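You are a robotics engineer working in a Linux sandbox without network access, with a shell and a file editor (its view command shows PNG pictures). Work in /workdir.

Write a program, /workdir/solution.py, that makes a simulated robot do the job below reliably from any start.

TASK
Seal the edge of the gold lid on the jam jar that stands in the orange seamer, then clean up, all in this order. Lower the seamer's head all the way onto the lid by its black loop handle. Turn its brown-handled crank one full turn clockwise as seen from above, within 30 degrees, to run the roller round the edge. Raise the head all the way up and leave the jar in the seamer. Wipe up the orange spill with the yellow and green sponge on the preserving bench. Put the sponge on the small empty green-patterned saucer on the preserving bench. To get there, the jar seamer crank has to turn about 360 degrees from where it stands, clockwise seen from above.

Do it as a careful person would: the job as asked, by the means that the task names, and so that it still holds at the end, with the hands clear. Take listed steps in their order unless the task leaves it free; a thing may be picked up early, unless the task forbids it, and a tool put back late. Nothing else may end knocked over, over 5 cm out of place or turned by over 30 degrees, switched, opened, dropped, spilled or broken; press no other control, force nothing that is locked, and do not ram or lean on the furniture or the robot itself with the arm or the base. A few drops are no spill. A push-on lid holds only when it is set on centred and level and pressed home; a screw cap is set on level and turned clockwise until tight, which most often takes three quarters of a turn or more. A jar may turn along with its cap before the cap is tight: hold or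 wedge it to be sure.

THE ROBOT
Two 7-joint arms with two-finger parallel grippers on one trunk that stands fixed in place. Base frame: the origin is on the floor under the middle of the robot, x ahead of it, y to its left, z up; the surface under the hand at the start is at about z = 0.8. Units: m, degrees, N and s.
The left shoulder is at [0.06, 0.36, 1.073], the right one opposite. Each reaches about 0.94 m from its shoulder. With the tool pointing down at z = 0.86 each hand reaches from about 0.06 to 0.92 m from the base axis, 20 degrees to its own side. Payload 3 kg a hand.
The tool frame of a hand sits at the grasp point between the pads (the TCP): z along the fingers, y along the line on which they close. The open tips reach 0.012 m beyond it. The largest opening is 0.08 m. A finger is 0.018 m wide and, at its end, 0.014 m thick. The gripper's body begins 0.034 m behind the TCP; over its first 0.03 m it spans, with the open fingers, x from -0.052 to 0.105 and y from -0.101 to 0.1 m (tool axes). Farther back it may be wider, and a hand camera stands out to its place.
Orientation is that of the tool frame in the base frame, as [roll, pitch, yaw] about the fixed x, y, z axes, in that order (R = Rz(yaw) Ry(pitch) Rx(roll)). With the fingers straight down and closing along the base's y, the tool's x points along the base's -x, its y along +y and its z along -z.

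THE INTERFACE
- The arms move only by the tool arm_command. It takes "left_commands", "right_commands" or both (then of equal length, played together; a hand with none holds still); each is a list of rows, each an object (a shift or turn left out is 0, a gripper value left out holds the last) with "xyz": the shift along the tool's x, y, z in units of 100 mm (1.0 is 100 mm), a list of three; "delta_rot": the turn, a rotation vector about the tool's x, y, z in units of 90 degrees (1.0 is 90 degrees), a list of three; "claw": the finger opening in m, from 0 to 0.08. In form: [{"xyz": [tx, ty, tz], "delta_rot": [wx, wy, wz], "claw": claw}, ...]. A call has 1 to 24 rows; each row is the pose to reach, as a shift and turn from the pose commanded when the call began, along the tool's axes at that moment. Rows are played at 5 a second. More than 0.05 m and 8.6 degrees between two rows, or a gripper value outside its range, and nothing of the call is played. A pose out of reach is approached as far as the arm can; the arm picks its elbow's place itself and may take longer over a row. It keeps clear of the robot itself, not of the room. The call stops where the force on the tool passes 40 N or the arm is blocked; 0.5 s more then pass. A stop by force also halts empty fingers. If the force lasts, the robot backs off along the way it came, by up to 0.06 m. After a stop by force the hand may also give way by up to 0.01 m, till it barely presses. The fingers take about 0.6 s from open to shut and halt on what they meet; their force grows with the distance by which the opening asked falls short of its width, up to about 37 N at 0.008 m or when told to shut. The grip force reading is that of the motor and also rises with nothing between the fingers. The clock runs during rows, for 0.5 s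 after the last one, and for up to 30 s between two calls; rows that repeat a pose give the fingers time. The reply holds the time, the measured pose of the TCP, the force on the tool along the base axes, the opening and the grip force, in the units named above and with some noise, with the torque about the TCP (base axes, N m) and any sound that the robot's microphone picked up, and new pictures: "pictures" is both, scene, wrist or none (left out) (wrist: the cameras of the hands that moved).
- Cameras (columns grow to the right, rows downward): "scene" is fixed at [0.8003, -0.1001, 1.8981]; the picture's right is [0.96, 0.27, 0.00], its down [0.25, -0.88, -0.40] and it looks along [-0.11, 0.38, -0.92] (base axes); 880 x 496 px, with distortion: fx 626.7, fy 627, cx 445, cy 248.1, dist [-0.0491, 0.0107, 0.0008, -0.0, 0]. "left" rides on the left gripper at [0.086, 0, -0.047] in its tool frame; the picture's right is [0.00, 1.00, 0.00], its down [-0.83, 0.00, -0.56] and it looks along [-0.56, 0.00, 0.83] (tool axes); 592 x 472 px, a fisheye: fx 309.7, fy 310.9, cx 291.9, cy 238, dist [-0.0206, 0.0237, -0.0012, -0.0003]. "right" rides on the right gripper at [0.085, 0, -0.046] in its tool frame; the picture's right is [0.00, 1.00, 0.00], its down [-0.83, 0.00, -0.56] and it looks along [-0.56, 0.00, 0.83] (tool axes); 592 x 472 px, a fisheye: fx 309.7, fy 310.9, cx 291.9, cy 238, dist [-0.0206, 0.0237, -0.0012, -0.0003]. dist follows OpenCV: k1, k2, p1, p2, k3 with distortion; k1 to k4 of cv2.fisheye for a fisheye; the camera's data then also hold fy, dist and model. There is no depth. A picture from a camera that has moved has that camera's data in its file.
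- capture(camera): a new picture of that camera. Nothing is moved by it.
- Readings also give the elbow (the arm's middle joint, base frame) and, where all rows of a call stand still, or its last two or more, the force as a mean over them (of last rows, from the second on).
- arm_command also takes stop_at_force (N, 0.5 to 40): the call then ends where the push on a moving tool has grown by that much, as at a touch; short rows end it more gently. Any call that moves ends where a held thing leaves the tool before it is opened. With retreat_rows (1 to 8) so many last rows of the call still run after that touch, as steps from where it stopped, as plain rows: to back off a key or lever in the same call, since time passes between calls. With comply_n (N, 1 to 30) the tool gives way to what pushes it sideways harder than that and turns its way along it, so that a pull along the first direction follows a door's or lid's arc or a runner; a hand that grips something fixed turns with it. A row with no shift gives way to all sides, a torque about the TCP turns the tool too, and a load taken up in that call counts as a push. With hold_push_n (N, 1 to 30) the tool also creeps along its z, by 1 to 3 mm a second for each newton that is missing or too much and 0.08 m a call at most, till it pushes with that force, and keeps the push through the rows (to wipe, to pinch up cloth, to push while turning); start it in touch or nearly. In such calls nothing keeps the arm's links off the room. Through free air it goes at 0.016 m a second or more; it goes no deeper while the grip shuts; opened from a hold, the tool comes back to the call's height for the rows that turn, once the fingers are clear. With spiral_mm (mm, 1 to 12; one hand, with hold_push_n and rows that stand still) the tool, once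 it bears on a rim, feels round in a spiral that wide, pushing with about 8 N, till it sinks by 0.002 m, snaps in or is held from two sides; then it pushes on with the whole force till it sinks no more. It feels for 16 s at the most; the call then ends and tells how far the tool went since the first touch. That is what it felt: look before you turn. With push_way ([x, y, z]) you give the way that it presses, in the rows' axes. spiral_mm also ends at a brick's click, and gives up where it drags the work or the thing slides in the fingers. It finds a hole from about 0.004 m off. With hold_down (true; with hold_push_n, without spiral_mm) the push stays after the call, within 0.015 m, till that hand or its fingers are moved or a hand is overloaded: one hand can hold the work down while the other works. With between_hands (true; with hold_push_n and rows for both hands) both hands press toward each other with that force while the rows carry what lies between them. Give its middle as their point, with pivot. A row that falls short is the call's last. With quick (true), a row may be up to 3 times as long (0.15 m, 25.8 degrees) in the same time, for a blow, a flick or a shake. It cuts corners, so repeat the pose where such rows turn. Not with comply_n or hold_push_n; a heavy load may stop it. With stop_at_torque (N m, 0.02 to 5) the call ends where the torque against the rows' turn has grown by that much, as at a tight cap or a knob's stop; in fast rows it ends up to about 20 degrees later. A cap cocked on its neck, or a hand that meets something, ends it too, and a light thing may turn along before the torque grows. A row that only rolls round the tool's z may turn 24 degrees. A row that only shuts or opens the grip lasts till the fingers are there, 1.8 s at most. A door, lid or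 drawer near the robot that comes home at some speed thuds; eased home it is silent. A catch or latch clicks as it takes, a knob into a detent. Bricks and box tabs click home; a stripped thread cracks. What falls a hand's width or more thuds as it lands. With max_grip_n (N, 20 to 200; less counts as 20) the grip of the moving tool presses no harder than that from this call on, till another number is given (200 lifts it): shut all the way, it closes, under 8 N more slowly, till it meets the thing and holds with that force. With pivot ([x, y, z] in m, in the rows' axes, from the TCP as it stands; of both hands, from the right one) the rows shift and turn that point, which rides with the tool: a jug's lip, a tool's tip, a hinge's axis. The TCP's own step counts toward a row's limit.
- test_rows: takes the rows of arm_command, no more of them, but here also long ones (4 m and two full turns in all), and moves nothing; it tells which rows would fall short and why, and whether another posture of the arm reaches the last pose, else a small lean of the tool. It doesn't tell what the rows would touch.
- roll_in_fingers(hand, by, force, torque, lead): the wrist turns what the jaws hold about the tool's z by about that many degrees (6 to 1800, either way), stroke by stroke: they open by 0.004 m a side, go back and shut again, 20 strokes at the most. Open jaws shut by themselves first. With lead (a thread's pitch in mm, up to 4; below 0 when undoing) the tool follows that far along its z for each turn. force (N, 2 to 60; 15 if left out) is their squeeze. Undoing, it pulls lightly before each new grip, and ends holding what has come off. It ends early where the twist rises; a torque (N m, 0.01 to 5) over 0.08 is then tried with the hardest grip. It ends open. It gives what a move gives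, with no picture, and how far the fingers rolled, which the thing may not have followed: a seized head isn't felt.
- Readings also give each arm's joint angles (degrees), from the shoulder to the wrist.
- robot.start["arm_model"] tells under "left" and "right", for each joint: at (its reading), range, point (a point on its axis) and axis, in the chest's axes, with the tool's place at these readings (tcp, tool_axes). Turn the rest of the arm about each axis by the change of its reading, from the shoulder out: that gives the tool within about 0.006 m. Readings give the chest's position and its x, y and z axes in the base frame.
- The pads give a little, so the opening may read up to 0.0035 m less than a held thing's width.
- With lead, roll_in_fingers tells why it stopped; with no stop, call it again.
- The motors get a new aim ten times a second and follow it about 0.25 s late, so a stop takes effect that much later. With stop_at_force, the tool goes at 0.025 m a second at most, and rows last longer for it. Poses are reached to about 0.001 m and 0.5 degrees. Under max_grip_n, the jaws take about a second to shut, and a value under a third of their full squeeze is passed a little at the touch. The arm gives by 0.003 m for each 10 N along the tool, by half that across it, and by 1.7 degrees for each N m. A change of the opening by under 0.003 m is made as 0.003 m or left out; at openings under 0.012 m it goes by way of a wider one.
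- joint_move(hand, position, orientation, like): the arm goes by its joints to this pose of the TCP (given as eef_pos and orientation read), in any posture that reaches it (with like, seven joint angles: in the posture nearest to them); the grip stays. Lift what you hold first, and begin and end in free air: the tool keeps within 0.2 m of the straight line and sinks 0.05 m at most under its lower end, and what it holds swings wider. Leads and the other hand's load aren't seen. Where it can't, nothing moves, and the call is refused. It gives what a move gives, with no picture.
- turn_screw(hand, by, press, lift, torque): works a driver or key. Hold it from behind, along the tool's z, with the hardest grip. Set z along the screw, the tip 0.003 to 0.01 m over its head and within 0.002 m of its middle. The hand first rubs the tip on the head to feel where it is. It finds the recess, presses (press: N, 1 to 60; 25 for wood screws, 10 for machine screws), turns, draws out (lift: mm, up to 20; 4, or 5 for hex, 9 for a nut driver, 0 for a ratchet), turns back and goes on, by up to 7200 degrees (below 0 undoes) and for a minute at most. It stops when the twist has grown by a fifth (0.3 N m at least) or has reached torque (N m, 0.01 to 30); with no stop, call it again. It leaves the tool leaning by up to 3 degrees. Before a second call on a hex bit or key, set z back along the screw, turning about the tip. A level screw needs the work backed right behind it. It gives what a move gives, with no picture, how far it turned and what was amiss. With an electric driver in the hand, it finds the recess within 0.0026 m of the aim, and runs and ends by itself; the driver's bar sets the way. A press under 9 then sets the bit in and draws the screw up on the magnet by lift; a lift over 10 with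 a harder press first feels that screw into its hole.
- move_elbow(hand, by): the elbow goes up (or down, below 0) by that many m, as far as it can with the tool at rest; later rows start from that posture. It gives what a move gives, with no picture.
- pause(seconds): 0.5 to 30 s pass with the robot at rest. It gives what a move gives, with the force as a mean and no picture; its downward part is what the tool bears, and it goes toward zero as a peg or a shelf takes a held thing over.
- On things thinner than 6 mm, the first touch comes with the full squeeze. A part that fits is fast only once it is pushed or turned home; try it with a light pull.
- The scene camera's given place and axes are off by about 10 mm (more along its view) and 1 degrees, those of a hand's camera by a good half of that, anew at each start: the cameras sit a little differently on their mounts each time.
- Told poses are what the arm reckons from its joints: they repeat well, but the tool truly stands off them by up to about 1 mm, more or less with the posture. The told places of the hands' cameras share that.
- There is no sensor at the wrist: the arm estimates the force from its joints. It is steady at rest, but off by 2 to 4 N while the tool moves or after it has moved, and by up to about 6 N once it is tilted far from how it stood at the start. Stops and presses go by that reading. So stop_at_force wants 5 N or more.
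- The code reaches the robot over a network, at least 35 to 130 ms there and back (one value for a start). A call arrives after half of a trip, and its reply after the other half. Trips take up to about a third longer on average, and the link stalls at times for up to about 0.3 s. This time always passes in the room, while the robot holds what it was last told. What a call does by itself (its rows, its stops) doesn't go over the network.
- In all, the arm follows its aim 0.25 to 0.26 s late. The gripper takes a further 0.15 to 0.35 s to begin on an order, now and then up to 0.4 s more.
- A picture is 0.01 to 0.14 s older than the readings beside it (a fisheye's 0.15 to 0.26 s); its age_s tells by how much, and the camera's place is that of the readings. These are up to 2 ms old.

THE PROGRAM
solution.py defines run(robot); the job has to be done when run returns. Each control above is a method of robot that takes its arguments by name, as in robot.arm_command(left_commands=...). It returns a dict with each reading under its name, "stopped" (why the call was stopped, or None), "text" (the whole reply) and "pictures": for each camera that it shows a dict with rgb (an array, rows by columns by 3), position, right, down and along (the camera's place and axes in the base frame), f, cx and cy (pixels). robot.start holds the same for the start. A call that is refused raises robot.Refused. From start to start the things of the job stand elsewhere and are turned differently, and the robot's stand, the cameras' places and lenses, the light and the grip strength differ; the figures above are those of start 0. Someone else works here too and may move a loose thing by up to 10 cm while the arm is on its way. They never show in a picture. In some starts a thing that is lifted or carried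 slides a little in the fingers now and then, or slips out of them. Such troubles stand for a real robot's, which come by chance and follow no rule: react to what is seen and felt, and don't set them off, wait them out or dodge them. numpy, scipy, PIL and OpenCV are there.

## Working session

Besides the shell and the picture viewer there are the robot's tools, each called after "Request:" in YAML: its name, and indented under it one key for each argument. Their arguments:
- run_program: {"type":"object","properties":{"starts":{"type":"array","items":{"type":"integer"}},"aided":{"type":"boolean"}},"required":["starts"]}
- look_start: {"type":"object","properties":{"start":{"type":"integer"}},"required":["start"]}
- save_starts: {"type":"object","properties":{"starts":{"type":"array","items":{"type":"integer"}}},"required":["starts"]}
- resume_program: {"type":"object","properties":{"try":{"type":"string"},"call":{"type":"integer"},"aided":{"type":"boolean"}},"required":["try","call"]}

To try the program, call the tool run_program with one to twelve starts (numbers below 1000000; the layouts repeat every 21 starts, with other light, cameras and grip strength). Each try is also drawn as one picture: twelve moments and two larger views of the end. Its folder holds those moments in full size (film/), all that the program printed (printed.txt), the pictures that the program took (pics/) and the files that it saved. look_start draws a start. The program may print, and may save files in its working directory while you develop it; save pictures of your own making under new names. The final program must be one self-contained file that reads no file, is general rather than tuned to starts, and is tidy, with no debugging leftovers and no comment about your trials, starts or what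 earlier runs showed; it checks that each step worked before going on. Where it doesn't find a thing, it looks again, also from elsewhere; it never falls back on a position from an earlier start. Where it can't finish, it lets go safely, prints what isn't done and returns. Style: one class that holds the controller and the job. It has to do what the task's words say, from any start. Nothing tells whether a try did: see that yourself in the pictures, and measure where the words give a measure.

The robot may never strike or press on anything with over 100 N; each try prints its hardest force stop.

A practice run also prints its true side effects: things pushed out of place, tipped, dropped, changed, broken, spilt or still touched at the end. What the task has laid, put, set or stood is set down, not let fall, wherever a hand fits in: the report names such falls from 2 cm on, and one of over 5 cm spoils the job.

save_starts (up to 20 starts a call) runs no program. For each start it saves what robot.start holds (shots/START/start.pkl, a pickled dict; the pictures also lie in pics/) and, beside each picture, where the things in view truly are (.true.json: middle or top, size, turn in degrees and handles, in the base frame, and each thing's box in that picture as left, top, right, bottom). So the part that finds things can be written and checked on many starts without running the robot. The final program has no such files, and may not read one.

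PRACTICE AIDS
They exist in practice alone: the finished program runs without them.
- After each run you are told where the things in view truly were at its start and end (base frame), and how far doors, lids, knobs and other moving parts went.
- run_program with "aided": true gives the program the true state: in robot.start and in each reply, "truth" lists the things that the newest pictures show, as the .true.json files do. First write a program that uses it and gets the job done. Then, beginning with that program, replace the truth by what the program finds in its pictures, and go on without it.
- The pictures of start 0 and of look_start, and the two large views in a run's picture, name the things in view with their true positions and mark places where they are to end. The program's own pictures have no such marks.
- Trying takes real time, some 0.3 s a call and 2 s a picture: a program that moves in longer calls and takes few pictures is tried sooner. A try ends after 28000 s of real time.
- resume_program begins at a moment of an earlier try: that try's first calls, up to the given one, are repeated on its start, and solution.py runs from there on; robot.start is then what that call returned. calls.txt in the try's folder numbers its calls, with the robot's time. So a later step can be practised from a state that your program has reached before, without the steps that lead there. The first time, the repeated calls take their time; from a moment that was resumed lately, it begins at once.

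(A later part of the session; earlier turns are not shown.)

View /workdir/v/a.png

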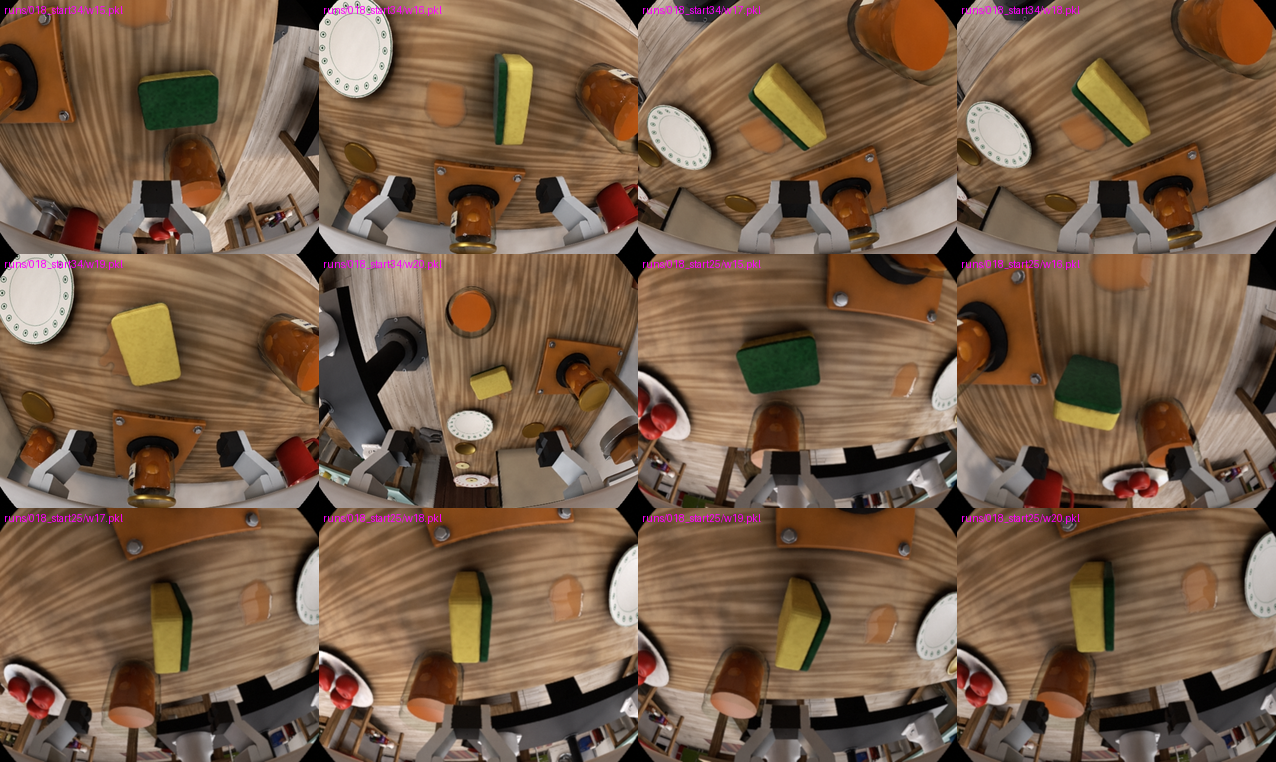

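```bash
cd /workdir && wc -l src/*.py && cat src/a_geometry.py src/b_camera.py
```

```text
  101 src/a_geometry.py
  154 src/b_camera.py
   70 src/c_seamer.py
  139 src/d_bench.py
  564 src/e_job.py
 1028 total
"""Seal the jar in the seamer, wipe up the spill and put the sponge on its saucer."""
from itertools import combinations, product
from types import SimpleNamespace

import cv2
import numpy as np
from scipy import ndimage
from scipy.optimize import least_squares, minimize
from scipy.spatial.transform import Rotation

UP = np.array([0.0, 0.0, 1.0])
BENCH = 0.8

# The seamer in its own frame: origin on the bench under the crank's axis, x toward the column.
PLATE = (-0.098, 0.178, -0.084, 0.084)
PLATE_TOP = 0.012
HEAD_LOW, HEAD_HIGH = 0.173, 0.277  # height of the loop at the two ends of the head's travel
LOOP = [(0.02, 0.035), (0.02, 0.074), (0.10, 0.074), (0.10, 0.035)]
LOOP_RADIUS = 0.0075
CRANK_RADIUS = 0.085
KNOB_RADIUS = 0.012
KNOB_SPAN = (0.062, 0.122)  # above the loop

SPONGE = np.array([0.09, 0.06, 0.032])
SCOURER = 0.01  # thickness of the green layer
SAUCER_RADIUS = 0.0745
SAUCER_RIM = 0.018
SAUCER_FLOOR = 0.007
GLASS = 0.006  # how far a jar reaches beyond the jam in it
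MAP_CELL = 0.003

SHOULDER = np.array([0.06, 0.36])
WRIST_RADIUS = 0.055
WRIST_TURN = (-18, 285)  # heading of the camera from the arm's direction, with the fingers down
FINGER_DEPTH = 0.01  # the grasp point goes this far under the sponge's top
CARRY = 0.04  # the sponge travels this far over the bench
HOVER = BENCH + 0.16  # the finger tips clear the jars at this height
MARGIN = 0.012


# ---------------------------------------------------------------- geometry

def unit(v):
    return v / np.linalg.norm(v, axis=-1, keepdims=True)


def turn(rotvec):
    return Rotation.from_rotvec(rotvec).as_matrix()


def about_z(degrees):
    return turn(UP * np.radians(degrees))


def heading(degrees):
    return np.array([np.cos(np.radians(degrees)), np.sin(np.radians(degrees))])


def bearing(v):
    return np.degrees(np.arctan2(v[1], v[0]))


def wrap(degrees, period=360):
    return (degrees + period / 2) % period - period / 2


def aim(yaw, pitch=90, roll=0):
    """Tool axes with the fingers heading to yaw, dipped by pitch; unrolled, the camera is on top."""
    z = np.r_[heading(yaw) * np.cos(np.radians(pitch)), -np.sin(np.radians(pitch))]
    x = np.r_[heading(yaw) * np.sin(np.radians(pitch)), np.cos(np.radians(pitch))]
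    return np.c_[x, np.cross(z, x), z] @ about_z(roll)


def at_height(xy, z):
    xy = np.asarray(xy, float)
    return np.concatenate([xy, np.broadcast_to(z, xy.shape[:-1])[..., None]], axis=-1)


def placed(pose, points):
    """Base-frame place of points given in the frame of a thing that stands on the bench at x, y, yaw."""
    return np.asarray(points, float) @ about_z(pose[2]).T + [pose[0], pose[1], BENCH]


def box_corners(low, high):
    return np.array(list(product(*zip(low, high))))


def grid(centre, half, cell):
    """Points of a square patch; the first index runs along x, the second along y."""
    steps = np.arange(-round(half / cell), round(half / cell) + 1) * cell
    return np.stack(np.meshgrid(steps, steps, indexing="ij"), axis=-1) + centre


def climb(score, start, scale):
    """The maximum of score near start, and the score there."""
    start, scale = np.asarray(start, float), np.asarray(scale, float)
    simplex = np.vstack([np.zeros(len(start)), np.eye(len(start))])
    best = minimize(lambda u: -score(start + u * scale), simplex[0], method="Nelder-Mead",
                    options={"initial_simplex": simplex, "xatol": 0.02, "fatol": 1e-4})
    return start + best.x * scale, -best.fun


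# ---------------------------------------------------------------- wrist pictures

def ramp(value, zero, one):
    return np.clip((value - zero) / (one - zero), 0, 1)


def make_view(picture, tool_position, tool_axes, opening, mount, wood=None):
    """A wrist picture with its camera, its colours relative to the bench and the part not hidden by the hand."""
    view = SimpleNamespace(
        told_position=np.array(picture["position"], float),
        told_axes=Rotation.from_matrix(np.c_[picture["right"], picture["down"], picture["along"]]).as_matrix(),
        focal=np.array([picture["f"], picture.get("fy", picture["f"])]),
        centre=np.array([picture["cx"], picture["cy"]]),
        lens=np.r_[np.asarray(picture["dist"], float)[::-1], 1.0])
    set_mount(view, mount)

    rgb = np.log(cv2.GaussianBlur(np.asarray(picture["rgb"], np.float32), (0, 0), 0.7) + 6)
    tone = np.dstack([rgb[..., 0] - rgb[..., 1], rgb[..., 1] - rgb[..., 2], rgb[..., 1]])
    rows, columns = np.indices(tone.shape[:2])
    off_axis = np.hypot(columns - view.centre[0], rows - view.centre[1]) / view.focal[0]
    clear = ((off_axis < 1.05) & (rows < view.centre[1] + 0.5 * view.focal[1])).astype(np.uint8)
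    for side in (-1, 1):
        finger = np.vstack([box_corners([-0.014, -0.004, 0.016], [0.014, 0.02, 0.016]),
                            box_corners([-0.016, -0.004, -0.034], [0.016, 0.04, -0.034])]) + [0, opening / 2, 0]
        pixels = project(view, finger * [1, side, 1] @ tool_axes.T + tool_position)
        cv2.fillConvexPoly(clear, cv2.convexHull(pixels.astype(np.int32)), 0)
    view.clear = clear.astype(np.float32)

    colours = tone[clear > 0][::7]
    view.wood = np.array([0.28, 0.35, 4.7]) if wood is None else wood
    for width in (0.16, 0.1, 0.07, 0.07) if wood is None else (0.06,):
        near = np.linalg.norm(colours[:, :2] - view.wood[:2], axis=1) < width
        if near.mean() > 0.05:
            view.wood = np.median(colours[near], axis=0)
    view.red, view.yellow, view.light = np.moveaxis(tone - view.wood, 2, 0).astype(np.float32)
    return view


def set_mount(view, mount):
    """Correct the told camera by a shift and a turn in its own axes."""
    view.position = view.told_position + view.told_axes @ mount[:3]
    view.axes = view.told_axes @ turn(mount[3:6])


def project(view, points):
    local = (points - view.position) @ view.axes
    radius = np.linalg.norm(local[..., :2], axis=-1) + 1e-12
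    angle = np.minimum(np.arctan2(radius, local[..., 2]), 1.5)
    bent = angle * np.polyval(view.lens, angle ** 2)
    return local[..., :2] * (bent / radius)[..., None] * view.focal + view.centre


def on_plane(view, pixels, z):
    flat = (pixels - view.centre) / view.focal
    bent = np.linalg.norm(flat, axis=-1) + 1e-12
    angle = bent
    for _ in range(6):
        angle = bent / np.polyval(view.lens, angle ** 2)
    rays = np.concatenate([flat * (np.sin(angle) / bent)[..., None], np.cos(angle)[..., None]], -1) @ view.axes.T
    return view.position[:2] + rays[..., :2] * ((z - view.position[2]) / rays[..., 2])[..., None]


def sample(view, image, points):
    """The image's values where the points show, 0 outside the picture."""
    pixels = project(view, points)
    return ndimage.map_coordinates(image, [pixels[..., 1], pixels[..., 0]], order=1)


def is_wood(view):
    return ((np.hypot(view.red, view.yellow) < 0.15) & (np.abs(view.light) < 0.6)).astype(np.float32)


def is_orange(view):
    return ramp(view.red + view.yellow, 0.1, 0.8) * ramp(view.yellow, 0.0, 0.25) * ramp(view.red, -0.05, 0.1)


def is_black(view):
    return ramp(view.light, -0.5, -1.2) * ramp(view.red + view.yellow, 0.3, 0.0)


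def fit_block(views, images, pose, extent, bottom, top):
    """The pose near the given one where a block's outline lies on the images' edges, and the contrast along it."""
    x0, x1, y0, y1 = extent
    corners = np.array([[x0, y0], [x1, y0], [x1, y1], [x0, y1], [x0, y0]])
    edge = np.vstack([np.linspace(a, b, 26)[3:-3] for a, b in zip(corners, corners[1:])])
    normal = np.repeat([[0, -1, 0], [1, 0, 0], [0, 1, 0], [-1, 0, 0]], 20, axis=0)

    def contrast(trial, band):
        outward, base = normal @ about_z(trial[2]).T, placed(trial, at_height(edge, bottom))
        total = 0.0
        for view, image in zip(views, images):
            hidden = np.sum(outward * (view.position - base), axis=1) < 0
            points = base + np.outer(hidden * (top - bottom), UP)
            values = sample(view, image, points + band * np.array([-1, -0.5, 0.5, 1])[:, None, None] * outward)
            total += np.maximum(values[:2] - values[:1:-1], 0).mean()
        return total / len(views)

    for band in (0.012, 0.005, 0.002):
        pose, score = climb(lambda trial: contrast(trial, band), pose, [band, band, np.degrees(band / x1)])
    return pose, score


def match_grain(first, second, points, reach):
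    """Pixel pairs where two views show the same bit of the bench's grain, and how firmly each pair holds."""
    size, cell = 14, points[1, 0, 0] - points[0, 0, 0]
    span = size + reach
    plane = at_height(points, BENCH)
    grain, usable = [], True
    for view in (first, second):
        light = sample(view, view.light, plane)
        grain.append(cv2.GaussianBlur(light, (0, 0), 0.8) - cv2.GaussianBlur(light, (0, 0), 5))
        usable = usable & (ndimage.uniform_filter(sample(view, is_wood(view) * view.clear, plane), 2 * size + 1) > 0.97)
    pairs = []
    for i, j in product(range(span, len(points) - span, size), repeat=2):
        if not usable[i, j]:
            continue
        patch = grain[0][i - size:i + size + 1, j - size:j + size + 1]
        fit = cv2.matchTemplate(grain[1][i - span:i + span + 1, j - span:j + span + 1], patch, cv2.TM_CCOEFF_NORMED)
        a, b = np.unravel_index(fit.argmax(), fit.shape)
        if fit[a, b] < 0.7 or min(a, b) == 0 or max(a, b) == 2 * reach:
            continue
        slope = np.gradient(fit[a - 1:a + 2, b - 1:b + 2], edge_order=2)
        curve = -np.array([[part[1, 1] for part in np.gradient(s, edge_order=2)] for s in slope])
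        values, vectors = np.linalg.eigh(curve)
        if values[0] <= 0:
            continue
        peak = np.array([a, b]) - reach + np.clip(np.linalg.solve(curve, [s[1, 1] for s in slope]), -1, 1)
        pairs.append((project(first, plane[i, j]), project(second, at_height(points[i, j] + peak * cell, BENCH)),
                      (vectors * np.sqrt(values / values[1])).T))
    return [np.array(column) for column in zip(*pairs)]


def calibrate(views, centre):
    """The camera's mounting error that brings the grain of all views together, and how many patches agree."""
    points = grid(centre, 0.42, 0.0015)
    spread = np.repeat([0.005, 0.01], 3)
    mount = np.zeros(6)

    def misfit(x):
        for view in views:
            set_mount(view, x)
        gaps = [np.einsum("nij,nj->ni", firm, on_plane(a, in_a, BENCH) - on_plane(b, in_b, BENCH)).ravel()
                for a, b, in_a, in_b, firm in matches]
        return np.concatenate([gap / 0.0005 for gap in gaps] + [x / spread])

    for reach in (20, 5):
        matches = [(a, b, *match_grain(a, b, points, reach)) for a, b in combinations(views, 2)]
        matches = [match for match in matches if len(match) > 2]
        for softness in (8, 2):
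            mount = least_squares(misfit, mount, x_scale=spread, loss="cauchy", f_scale=softness).x
        agreeing = (np.abs(misfit(mount)[:-6].reshape(-1, 2)).max(axis=1) < 2).sum()
    return mount, agreeing
```

```bash
cd /workdir && cat src/d_bench.py
```

```text
# ---------------------------------------------------------------- finding the things on the bench

def is_green(view):
    return ramp(view.red, -0.35, -0.75) * ramp(view.yellow, -0.25, -0.05)


def is_sponge(view):
    return np.maximum(is_green(view), ramp(view.yellow - view.red, 0.2, 0.6) * ramp(view.red, 0.1, 0.0))


def is_white(view):
    return ramp(view.red + view.yellow, -0.15, -0.45) * ramp(view.light, 0.0, 0.3) * ramp(view.yellow, 0.1, -0.1)


def blend(views, images, points):
    """Mean of the images at the points over the views that see them, 0 where none does."""
    seen = np.array([sample(view, view.clear, points) > 0.99 for view in views])
    values = np.array([sample(view, image, points) for view, image in zip(views, images)])
    return (values * seen).sum(axis=0) / np.maximum(seen.sum(axis=0), 1)


def patches(mask, points, least_area):
    """The points of each connected patch of the mask, largest first."""
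    cell = points[1, 0, 0] - points[0, 0, 0]
    labels, count = ndimage.label(mask)
    found = [points[labels == k] for k in range(1, count + 1)]
    return sorted((patch for patch in found if len(patch) * cell ** 2 >= least_area), key=len, reverse=True)


def overlap(view, image, pose, size, base):
    """How well the outline of a box at this pose covers the image's patch there, from 0 to 1."""
    corners = box_corners(size * [-0.5, -0.5, 0], size * [0.5, 0.5, 1]) + base * UP
    points = placed(pose, np.vstack([np.linspace(a, b, 5) for a, b in combinations(corners, 2)]))
    outlines = np.zeros((2,) + image.shape, np.uint8)
    for outline, scale in zip(outlines, (1.0, 1.6)):
        grown = points.mean(axis=0) + scale * (points - points.mean(axis=0))
        cv2.fillConvexPoly(outline, cv2.convexHull(np.round(project(view, grown)).astype(np.int32)), 1)
    inside, around = outlines > 0
    return ((image > 0.4) & inside).sum() / max(((image > 0.4) & around | inside).sum(), 1)


def find_sponge(view, near, reach, saucer):
    """The sponge's pose, its size as it lies (flat or on edge), its base and how well that fits, or None."""
    points = grid(near, reach, 0.002)
    green, whole = is_green(view) * view.clear, is_sponge(view) * view.clear
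    seen = sample(view, green, at_height(points, BENCH + 0.028)) > 0.5
    found = []
    for patch in patches(ndimage.binary_opening(seen), points, 3e-4)[:4]:
        centre, sides, angle = cv2.minAreaRect(patch.astype(np.float32))
        if max(sides) > 1.6 * SPONGE[0]:
            continue
        start = np.r_[centre, angle + 90 * (sides[1] > sides[0])]
        base = SAUCER_FLOOR * (np.linalg.norm(start[:2] - saucer) < SAUCER_RADIUS)
        for image, size, bottom in ((green, SPONGE, SPONGE[2] - SCOURER), (whole, SPONGE, 0.0),
                                    (whole, SPONGE[[0, 2, 1]], 0.0)):
            extent = np.array([-1, 1, -1, 1]) * np.repeat(size[:2], 2) / 2
            pose = fit_block([view], [image], start, extent, base + bottom, base + size[2])[0]
            found.append(SimpleNamespace(pose=pose, size=size, base=base, fit=overlap(view, whole, pose, size, base)))
            if found[-1].fit > 0.85:
                break
    return max((sponge for sponge in found if sponge.fit > 0.5), key=lambda sponge: sponge.fit, default=None)


def find_saucer(view, near, reach):
    """Middle of the small white saucer with the green pattern, or None; part of it may be hidden."""
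    white = is_white(view) * view.clear
    radial = heading(np.arange(0, 360, 5.0)).T

    def contrast(centres, band):
        radii = SAUCER_RADIUS + np.array([-band, band])[:, None, None]
        values = sample(view, white, at_height(centres[..., None, None, :] + radii * radial, BENCH + SAUCER_RIM))
        return np.maximum(values[..., 0, :] - values[..., 1, :], 0).mean(axis=-1)

    points = grid(near, reach, 0.005)
    scores = contrast(points, 0.005)
    peaks = (scores == ndimage.maximum_filter(scores, 15)) & (scores > 0.25)
    for start in points[peaks][np.argsort(-scores[peaks])]:
        centre, score = climb(lambda trial: contrast(trial, 0.002) + contrast(trial, 0.004), start, [0.003, 0.003])
        band = at_height(centre + np.linspace(0.75, 0.9, 8)[:, None, None] * SAUCER_RADIUS * radial, BENCH + 0.015)
        red, light = (sample(view, image, band) for image in (view.red, view.light))
        red, light = (tone - ndimage.median_filter(tone, (1, 5), mode="wrap") for tone in (red, light))
        china = ndimage.minimum_filter(ndimage.median_filter(sample(view, white, band), (1, 5), mode="wrap"), (1, 3)) > 0.5
        if score > 0.5 and china.sum() > 50 and np.polyfit(light[china], red[china], 1)[0] > 0.05:
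            return centre
    return None


def stain(view, points):
    """Where a view shows a thin orange film at the bench's height, and where it shows that or bare bench."""
    plane = at_height(points, BENCH)
    red, yellow, light, clear = (cv2.GaussianBlur(sample(view, image, plane), (0, 0), 0.7)
                                 for image in (view.red, view.yellow, view.light, view.clear))
    tint = red + yellow + 0.45 * light
    bare = (np.hypot(red, yellow) < 0.13) & (np.abs(light) < 0.6) & (clear > 0.99)
    weight = bare.astype(np.float32)
    tint -= cv2.GaussianBlur(tint * weight, (0, 0), 12) / (cv2.GaussianBlur(weight, (0, 0), 12) + 1e-3)
    film = (tint > 0.13) & (tint < 0.6) & (red > 0.03) & (yellow < 0.4) & (light > -0.35) & (clear > 0.99)
    return film, film | bare


def find_spill(views, near, reach):
    """Patches of orange film that lie flat on the bench: the views that see the bench there agree on them."""
    points = grid(near, reach, 0.002)
    film, open_bench = np.sum([stain(view, points) for view in views], axis=0)
    agreed = (film >= min(2, len(views))) & (film > 0.7 * open_bench)
    return patches(ndimage.binary_opening(agreed, np.ones((3, 3))), points, 6e-5)


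def distance_from(blocked):
    """Distance of each cell of a map from the blocked ones, below 0 within them."""
    if not blocked.any():
        return np.ones(blocked.shape)
    outside, inside = (ndimage.distance_transform_edt(mask) - 0.5 for mask in (~blocked, blocked))
    return np.where(blocked, -inside, outside) * MAP_CELL


def map_bench(views, seamer, saucer):
    """Maps of the distance to what is in the way of a sliding sponge, the finger tips, a low hand and a high one."""
    points = grid(placed(seamer, [-0.2, 0.05, 0])[:2], 0.48, MAP_CELL)
    x, y = np.moveaxis((points - seamer[:2]) @ about_z(seamer[2])[:2, :2], 2, 0)
    plate = (x > PLATE[0]) & (np.abs(y) < PLATE[3])
    machine = (np.hypot(x, y) < 0.052) | ((x > 0.01) & (y > -0.06) & (y < 0.082)) | (x > PLATE[1])

    coloured = [ramp(view.red + view.yellow, 0.4, 0.6) * ramp(view.red, 0.1, 0.2) for view in views]
    layers = []
    for height in np.arange(0.02, 0.101, 0.01):
        layers.append(blend(views, coloured, at_height(points, BENCH + height)) > 0.85)
    rooted = ndimage.binary_opening(np.all(layers[:4], axis=0), np.ones((5, 5)))
    rooted &= ~ndimage.binary_dilation(plate, iterations=10)
    jam = np.any(layers, axis=0) & (distance_from(rooted) < 0.01)
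    standing = distance_from(jam) < GLASS

    level = [np.maximum(np.hypot(view.red - 0.05, view.yellow - 0.08) < 0.22, is_sponge(view)) for view in views]
    bare = ndimage.binary_closing(blend(views, level, at_height(points, BENCH)) > 0.45, np.ones((5, 5)))
    dish = np.linalg.norm(points - saucer, axis=-1) < SAUCER_RADIUS
    return SimpleNamespace(origin=points[0, 0], slide=distance_from(~bare | plate | dish | standing),
                           tips=distance_from(plate), low=distance_from(machine | standing), high=distance_from(machine))
```

```bash
cd /workdir && sed -n 1,420p src/e_job.py
```

```text
# ---------------------------------------------------------------- room for the hand

def rectangle(x0, x1, y0, y1):
    corners = np.array([[x0, y0], [x1, y0], [x1, y1], [x0, y1], [x0, y0]])
    return np.vstack([np.linspace(a, b, int(np.linalg.norm(b - a) / 0.01) + 2) for a, b in zip(corners, corners[1:])])


def footprint(size):
    return rectangle(-size[0] / 2, size[0] / 2, -size[1] / 2, size[1] / 2)


# Outlines seen from above with the fingers pointing down, x toward the camera.
HAND = np.vstack([rectangle(-0.032, 0.032, -0.102, 0.102), rectangle(-0.052, 0.105, -0.03, 0.03)])
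FINGERS = np.vstack([rectangle(-0.009, 0.009, 0.04, 0.054), rectangle(-0.009, 0.009, -0.054, -0.04)])
MIDDLE = np.zeros((1, 2))


def room(maps, layer, outline, poses):
    """Distance from an outline, laid at each x, y, yaw, to what the map's layer holds."""
    x, y, yaw = np.moveaxis(np.asarray(poses, float), -1, 0)[..., None]
    points = x + 1j * y + (outline @ [1, 1j]) * np.exp(1j * np.radians(yaw)) - maps.origin @ [1, 1j]
    cells = np.array([points.real, points.imag]) / MAP_CELL
    return ndimage.map_coordinates(layer, cells, order=1, mode="nearest").min(axis=-1)


def cheapest_way(cost, start, end):
    """The chain of neighbouring cells from start to end with the least sum of cost."""
    total, before = np.full(cost.shape, np.inf), None
    total[end] = 0
    while not np.array_equal(total, before):
        before, total = total, np.minimum(total, ndimage.minimum_filter(total, 3, mode="nearest") + cost)
    way = [start]
    while way[-1] != end:
        around = tuple(slice(max(index - 1, 0), index + 2) for index in way[-1])
        step = np.unravel_index(total[around].argmin(), total[around].shape)
        way.append(tuple(part.start + index for part, index in zip(around, step)))
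    return way


# ---------------------------------------------------------------- the job

class SeamerJob:
    """Does the whole job with the left arm and its camera; the right arm only makes room."""

    def __init__(self, robot):
        self.robot = robot
        self.reply = robot.start
        self.position, self.axes = self.measured()  # the commanded pose
        self.yaw = None  # unwrapped heading of the camera while the fingers point down
        self.mount, self.wood = np.zeros(6), None
        self.seamer = self.head = self.crank = None
        self.sponge = self.saucer = self.spill = self.soiled = self.maps = None
        self.carrying = False
        self.grip_height = self.lead = None  # of the hand on the resting sponge; of its middle before the hand

    def run(self):
        steps = [("find the seamer", self.find_seamer), ("lower the head", self.lower_head),
                 ("turn the crank", self.turn_crank), ("raise the head", self.raise_head),
                 ("wipe up the spill and put the sponge on the saucer", self.clean_up)]
        for done, (_, step) in enumerate(steps):
            try:
                step()
            except (RuntimeError, self.robot.Refused) as trouble:
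                self.let_go()
                print(f"Stopped: {trouble}. Not done: {'; '.join(name for name, _ in steps[done:])}.")
                return
        print("The lid is sealed, the spill is wiped up and the sponge lies on the saucer.")

    def let_go(self):
        """Set down what the hand carries, open it and draw it back."""
        try:
            if self.carrying and self.holds_sponge():
                self.feel(at_height(self.position[:2], BENCH + 0.015), 5)
            self.grip(min(self.opening() + 0.045, 0.08))
            self.feel(self.position - 0.1 * self.axes[:, 2], 20)
        except self.robot.Refused as refusal:
            print(f"The hand could not be drawn back: {refusal}")

    # ------------------------------------------------------------ moving and looking

    def measured(self, hand="left"):
        axes = Rotation.from_euler("xyz", self.reply[f"{hand}_orientation"], degrees=True).as_matrix()
        return np.array(self.reply[f"{hand}_eef_pos"], float), axes

    def opening(self):
        return self.reply["left_width"]

    @staticmethod
    def line(start, end, step):
        """Poses from start to end, short enough to be rows."""
        shift, twist = end[0] - start[0], Rotation.from_matrix(start[1].T @ end[1]).as_rotvec()
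        count = int(max(1, np.ceil(np.linalg.norm(shift) / step), np.ceil(np.degrees(np.linalg.norm(twist)) / 5.5)))
        return [(start[0] + shift * k, start[1] @ turn(twist * k)) for k in np.arange(1, count + 1) / count]

    @staticmethod
    def rows(start, poses, opening=None):
        position, axes = start
        claw = {} if opening is None else {"claw": float(opening)}
        return [{"xyz": (axes.T @ (to_position - position) * 10).tolist(),
                 "delta_rot": (Rotation.from_matrix(axes.T @ to_axes).as_rotvec(degrees=True) / 90).tolist(), **claw}
                for to_position, to_axes in poses]

    def play(self, poses, opening=None, **options):
        """Take the hand through the poses; False if it was stopped on the way."""
        for first in range(0, len(poses), 24):
            part = poses[first:first + 24]
            self.reply = self.robot.arm_command(left_commands=self.rows((self.position, self.axes), part, opening), **options)
            if self.reply["stopped"]:
                self.position, axes = self.measured()
                if "stop_at_force" not in options:
                    self.axes = axes
                return False
            self.position, self.axes = part[-1]
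        return True

    def move(self, position, axes=None, opening=None, step=0.03):
        """Go straight through free air to a pose, and take up any drift of the commanded pose."""
        goal = (np.asarray(position, float), self.axes if axes is None else axes)
        for _ in range(2):
            if not self.play(self.line((self.position, self.axes), goal, step) + [goal], opening):
                if self.carrying and not self.holds_sponge():
                    return
                raise RuntimeError("the arm was stopped on its way")
            now = self.measured()
            if np.linalg.norm(now[0] - goal[0]) < 0.002 and Rotation.from_matrix(now[1].T @ goal[1]).magnitude() < 0.015:
                return
            self.position, self.axes = now

    def feel(self, position, force):
        """Go slowly to a position; False if the hand met something first."""
        return self.play(self.line((self.position, self.axes), (np.asarray(position, float), self.axes), 0.01),
                         stop_at_force=force)

    def grip(self, opening, force=None):
        self.play([(self.position, self.axes)] * 3, opening, **({} if force is None else {"max_grip_n": force}))
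        return self.opening()

    def view_of(self, picture):
        return make_view(picture, *self.measured(), self.opening(), self.mount, self.wood)

    def look(self):
        self.reply = self.robot.pause(seconds=0.5)
        return self.view_of(self.robot.capture(camera="left")["pictures"]["left"])

    def pose_at_seamer(self, place, yaw, pitch=90, roll=0):
        return placed(self.seamer, place), aim(self.seamer[2] + yaw, pitch, roll)

    def look_from(self, place, yaw, pitch=90, roll=0):
        self.move(*self.pose_at_seamer(place, yaw, pitch, roll))
        return self.look()

    # ------------------------------------------------------------ the seamer

    def park_right_arm(self):
        start = self.measured("right")
        poses = self.line(start, (np.array([0.40, -0.33, 1.30]), start[1]), 0.03)
        self.reply = self.robot.arm_command(right_commands=self.rows(start, poses[:24]))
        if self.reply["stopped"]:
            raise RuntimeError("the right arm could not make room")

    def find_seamer(self):
        first = self.view_of(self.robot.start["pictures"]["left"])
        self.park_right_arm()
        self.seamer = spot_seamer(first)
        for y, yaw in ((0.3, 150), (0.05, 180), (0.55, 180)):
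            if self.seamer is None:
                self.move([0.52, y, BENCH + 0.42], aim(yaw))
                first = self.look()
                self.seamer = spot_seamer(first)
        if self.seamer is None:
            raise RuntimeError("the seamer is nowhere to be seen")
        self.wood = first.wood

        views = [first, self.look_from([-0.27, -0.03, 0.25], 160), self.look_from([-0.28, 0.06, 0.30], 90),
                 self.look_from([-0.28, -0.02, 0.32], 5, 60), self.look_from_front()]
        self.mount, agreeing = calibrate(views, placed(self.seamer, [-0.15, 0.03, 0])[:2])
        self.seamer, contrast = fit_plate(views, self.seamer)
        if agreeing < 60 or contrast < 0.15:
            raise RuntimeError("the pictures of the seamer do not agree")
        self.see_head(views[-1])
        self.crank = self.see_crank(views[-1])

    def look_from_front(self):
        return self.look_from([-0.2, 0.05, 0.37], -4, 35)

    def see_head(self, view):
        self.head, clarity = fit_head([view], self.seamer)
        if clarity < 0.2:
            self.head, clarity = fit_head([self.look_from([-0.17, 0.14, 0.35], -10, 35, -80)], self.seamer)
        if clarity < 0.2:
            raise RuntimeError("the loop handle cannot be seen")

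    def see_crank(self, view):
        """The crank's angle from the front view and from a second one beside it."""
        views = [view, self.look_from([-0.2, -0.04, 0.35], 8, 38)]
        angle, clarity = fit_knob(views, self.seamer, self.head)
        if clarity < 0.3:
            raise RuntimeError("the crank's handle cannot be seen")
        return angle

    def face_loop(self):
        """Stand off the loop's front corner, one finger over the other, and see how high it is."""
        corner, axes = self.pose_at_seamer([0.025, 0.071, self.head], -35, 25, -90)
        self.move(corner - 0.1 * axes[:, 2], axes)
        self.see_head(self.look())

    def slide_head(self, push, height):
        """Take the loop, drive it to an end of its travel with push, let go and see that it stays there."""
        self.move(*self.pose_at_seamer([-0.17, 0.14, 0.35], -10, 35, -80), opening=0.045)
        self.face_loop()
        for _ in range(3):
            corner, axes = self.pose_at_seamer([0.025, 0.071, self.head], -35, 25, -90)
            self.move(corner - 0.035 * axes[:, 2], axes, step=0.02)
            at_end = self.feel(corner, 10) and 0.011 < self.grip(0.0, 30) < 0.027 and push()
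            self.head = self.measured()[0][2] - BENCH
            self.grip(0.045)
            self.move(self.measured()[0] - 0.06 * axes[:, 2], axes, step=0.015)
            felt = self.head
            self.face_loop()
            if at_end and abs(self.head - felt) < 0.004 and abs(self.head - height) < 0.008:
                self.move(*self.pose_at_seamer([-0.19, 0.15, 0.35], -10, 38, -80))
                return
        raise RuntimeError("the head does not go to the end of its travel")

    def push_head_down(self):
        return not self.feel(at_height(self.position[:2], BENCH + HEAD_LOW - 0.025), 15)

    def pull_head_up(self):
        """Lift against the slide's friction, the last bit in small steps until the head rises no more."""
        near_top = at_height(self.position[:2], max(self.position[2] + 0.01, BENCH + HEAD_HIGH))
        if not self.play(self.line((self.position, self.axes), (near_top, self.axes), 0.005)):
            return False
        for _ in range(14):
            before = self.measured()[0][2]
            if not self.play([(self.position + 0.002 * UP, self.axes)] * 2):
                return False
            height = self.measured()[0][2]
            if height - before < 0.0006 and height > BENCH + HEAD_HIGH - 0.005:
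                return self.play([(at_height(self.position[:2], height + 0.004), self.axes)] * 2)
        return False

    def lower_head(self):
        self.slide_head(self.push_head_down, HEAD_LOW)

    def raise_head(self):
        self.slide_head(self.pull_head_up, HEAD_HIGH)

    def knob_pose(self, angle, swing, stroke):
        """The hand on the knob, flatter in strokes on the far side, where the column is close."""
        position = placed(self.seamer, [*knob_place(angle), self.head + KNOB_SPAN[1] - 0.024])
        return position, aim(bearing(self.seamer[:2] - SHOULDER) + 4 + swing, 36 + 10 * np.cos(np.radians(stroke)))

    def wind(self, angle, goal):
        """Walk the knob from angle to goal in short strokes, with a new grip for each; returns the angle felt."""
        position, axes = self.knob_pose(angle, 0, angle)
        self.move(position - 0.07 * axes[:, 2], axes, opening=0.05)
        reached = self.feel(position, 10)
        for _ in range(40):
            if not reached or abs(goal - angle) < 4:
                break
            stroke = np.clip(goal - angle + 2 * np.sign(goal - angle), -22, 22)
            middle = angle + stroke / 2
            self.move(*self.knob_pose(angle, stroke / 2, middle), step=0.005)
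            if not 0.017 < self.grip(0.0, 25) < 0.027:
                break
            poses = [self.knob_pose(angle + stroke * k, stroke * (0.5 - k), middle) for k in np.linspace(0, 1, 8)[1:]]
            reached = self.play(poses) and self.opening() > 0.017
            felt = 180 - bearing(self.measured()[0][:2] - self.seamer[:2]) + self.seamer[2]
            angle += wrap(felt - angle)
            self.grip(0.05)
        self.grip(0.05)
        self.move(self.measured()[0] - 0.07 * self.axes[:, 2], step=0.015)
        return angle

    def turn_crank(self):
        goal = self.crank + 360
        for _ in range(5):
            felt = self.wind(self.crank, goal)
            view = self.look_from_front()
            self.see_head(view)
            self.crank = felt + wrap(self.see_crank(view) - felt)
            if self.head > HEAD_LOW + 0.008:
                self.lower_head()
            if abs(self.crank - goal) < 10:
                return
        raise RuntimeError("the crank does not come round")

    # ------------------------------------------------------------ the hand over the bench

    def hand_room(self, poses, height=BENCH):
        """Gap round the hand and wrist, fingers down at this height, at each x, y, yaw; below 0 beyond the wrist's turn."""
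        poses = np.asarray(poses, float)
        knob = placed(self.seamer, [*knob_place(self.crank), 0])[:2]
        wrist = np.minimum(room(self.maps, self.maps.high, MIDDLE, poses),
                           np.linalg.norm(poses[..., :2] - knob, axis=-1) - KNOB_RADIUS - MARGIN) - WRIST_RADIUS
        hand = room(self.maps, self.maps.high if height >= HOVER else self.maps.low, HAND, poses)
        twist = poses[..., 2] - bearing(np.moveaxis(poses[..., :2] - SHOULDER, -1, 0))
        return np.where((twist > WRIST_TURN[0]) & (twist < WRIST_TURN[1]), np.minimum(hand, wrist), -0.05)

    def sweep(self, xy, height, yaw, opening=None):
        """Go straight to a place with the fingers down, turning the long way round if the wrist needs it."""
        start, end = np.r_[self.position, self.yaw], np.r_[xy, height, yaw]
        if opening is not None or not np.allclose(start, end, atol=0.001):
            for pose in np.linspace(start, end, int(abs(yaw - self.yaw) // 120) + 2)[1:]:
                self.move(pose[:3], aim(pose[3]), opening)
        self.yaw = yaw

    def route(self, start, end, height):
        """Corners of a way between two x, y, yaw that keeps the hand clear at this height, or None."""
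        def gap(a, b):
            return self.hand_room(np.linspace(a, b, 40), height).min()

        if gap(start, end) >= max(min(2 * MARGIN, *self.hand_room([start, end], height)) - 0.002, 0.001):
            return [end]
        step = np.array([0.012, 0.012, 10])
        low = np.minimum(start, end) - [0.15, 0.15, 90]
        shape = np.round((np.maximum(start, end) + [0.15, 0.15, 90] - low) / step).astype(int)
        poses = low + np.moveaxis(np.indices(shape), 0, -1) * step
        cost = 1 + 30 * np.maximum(2 - self.hand_room(poses, height) / MARGIN, 0) ** 2
        cost += 5 * (room(self.maps, self.maps.slide, MIDDLE, poses) < 0.02)
        first, last = (tuple(np.round((pose - low) / step).astype(int)) for pose in (start, end))
        way = [start] + [poses[cell] for cell in cheapest_way(cost, first, last)[1:-1]] + [end]
        corners = []
        while len(way) > 1:
            tightest = np.minimum.accumulate(np.minimum(self.hand_room(way, height), 2 * MARGIN))
            reach = max((k for k in range(1, len(way)) if gap(way[0], way[k]) >= tightest[k] - 0.001), default=1)
            if gap(way[0], way[reach]) < min(0.002, *self.hand_room([start, end], height) - 0.002):
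                return None
            way = way[reach:]
            corners.append(way[0])
        return corners

    def glide(self, xy, height, yaw, opening=None):
        """Go to a place round whatever stands in the way, or over it if there is no way round."""
        for level in (height, HOVER):
            corners = self.route(np.r_[self.position[:2], self.yaw], np.r_[xy, yaw], level)
            if corners is not None:
                self.sweep(self.position[:2], level, self.yaw)
                for corner in corners:
                    self.sweep(corner[:2], level, corner[2], opening)
                self.sweep(xy, height, yaw)
                return
        raise RuntimeError("there is no free way for the hand")

    def face_bench(self):
        """Turn the fingers down and bring the elbow back over the hand."""
        self.yaw = self.seamer[2] + 90
        self.move(*self.pose_at_seamer([-0.28, 0.16, 0.32], 90), opening=0.08)
        side = bearing(self.position[:2] - SHOULDER)
        self.reply = self.robot.joint_move(
            hand="left", position=self.position.tolist(), like=[-side, 0, 0, 115, 0, 65, self.yaw - 180 - side],
            orientation=Rotation.from_matrix(self.axes).as_euler("xyz", degrees=True).tolist())

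    def survey(self):
        """Find the sponge, the saucer, what there is of the spill and what stands about."""
        if self.position[2] < HOVER + 0.05:
            self.glide(placed(self.seamer, [-0.27, -0.03, 0])[:2], HOVER, self.seamer[2] + 135, opening=0.08)
        middle = placed(self.seamer, [-0.2, 0.05, 0])[:2]
        stands = [(-0.27, 0.12, 0.32, 90), (-0.26, -0.04, 0.27, 135), (-0.32, 0.04, 0.36, 190),
                  (-0.26, 0.26, 0.36, 100), (-0.3, -0.12, 0.36, 230)]
        views, saucers = [], []
        for x, y, height, yaw in stands:
            self.sweep(placed(self.seamer, [x, y, 0])[:2], BENCH + height, self.seamer[2] + yaw)
            views.append(self.look())
            saucers += [centre for centre in [find_saucer(views[-1], middle, 0.45)] if centre is not None]
            missing = "saucer"
            if len(views) < 3 or not saucers:
                continue
            self.saucer = saucers[-1]
            sponges = filter(None, (find_sponge(view, middle, 0.45, self.saucer) for view in views))
            self.sponge = max(sponges, key=lambda sponge: sponge.fit, default=None)
            missing = "sponge" if self.sponge is None else "spill"
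            if self.sponge is not None and self.see_spill(views, middle):
                self.maps = map_bench(views, self.seamer, self.saucer)
                return
        raise RuntimeError(f"the {missing} is nowhere to be seen")

    def see_spill(self, views, middle):
        """Note where orange film lies; False if the spill has never been seen."""
        if self.soiled is None:
            away = [patch for patch in find_spill(views, middle, 0.45) if len(patch) > 150
                    and min(cv2.minAreaRect(patch.astype(np.float32))[1]) > 0.025]
            if not away:
                return False
            self.soiled = away[0]
        centre = self.soiled.mean(axis=0)
        reach = np.linalg.norm(self.soiled - centre, axis=1).max() + 0.02
        left = [patch for patch in find_spill(views, centre, 0.15) if np.linalg.norm(patch.mean(axis=0) - centre) < reach]
        self.spill = np.vstack(left) if left else None
        return True

    # ------------------------------------------------------------ the sponge

    def best_grasp(self, pose):
        """The x, y, yaw at which to take a sponge lying at this pose across its width, and the room there."""
        flip, askew, off_centre = np.array(list(product(range(-360, 541, 180), (0, -10, 10), (0, -0.01, 0.01)))).T
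        poses = pose + np.c_[np.outer(off_centre, heading(pose[2])), flip + askew]
        gaps = np.minimum(self.hand_room(poses), room(self.maps, self.maps.tips, FINGERS, poses) + 0.008)
        cost = np.abs(askew) / 2000 + np.abs(off_centre) / 2 + np.abs(poses[:, 2] - 150) / 100000
        best = np.argmax(np.minimum(gaps, 2 * MARGIN) - cost)
        return poses[best], gaps[best]

    def best_drag(self, gap_now):
        """Where to press on the sponge (x, y, yaw) and how to shift it so that the hand fits round it, or None."""
        pose, outline = self.sponge.pose, footprint(self.sponge.size)
        along, aside, yaw = np.array(list(product(np.linspace(-0.028, 0.028, 5), (0, -0.007, 0.007), range(-30, 300, 15)))).T
        touches = np.c_[placed(pose, np.c_[along, aside, 0 * yaw])[:, :2], yaw]
        worth = np.minimum(self.hand_room(touches), 1.5 * MARGIN) - np.abs(along) / 10 - np.abs(aside) / 2
        touches = touches[np.argsort(np.abs(yaw - 150) / 100000 - worth)[:25]]
        slack = min(room(self.maps, self.maps.slide, outline, pose), 0.004) - 0.001
        best = (0.0, None)
        for distance, direction in product(np.arange(0.02, 0.125, 0.02), range(0, 360, 15)):
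            shifts = np.linspace(0, np.r_[distance * heading(direction), 0], 8)
            if room(self.maps, self.maps.slide, outline, pose + shifts).min() < slack:
                continue
            afterwards = self.best_grasp(pose + shifts[-1])[1]
            gaps = np.minimum(self.hand_room(touches[:, None] + shifts).min(axis=1), MARGIN)
            onward = shifts[-1, :2] @ unit(self.soiled.mean(axis=0) - pose[:2])
            gain = min(afterwards, 2 * MARGIN) - gap_now - distance / 15 + onward / 25
```

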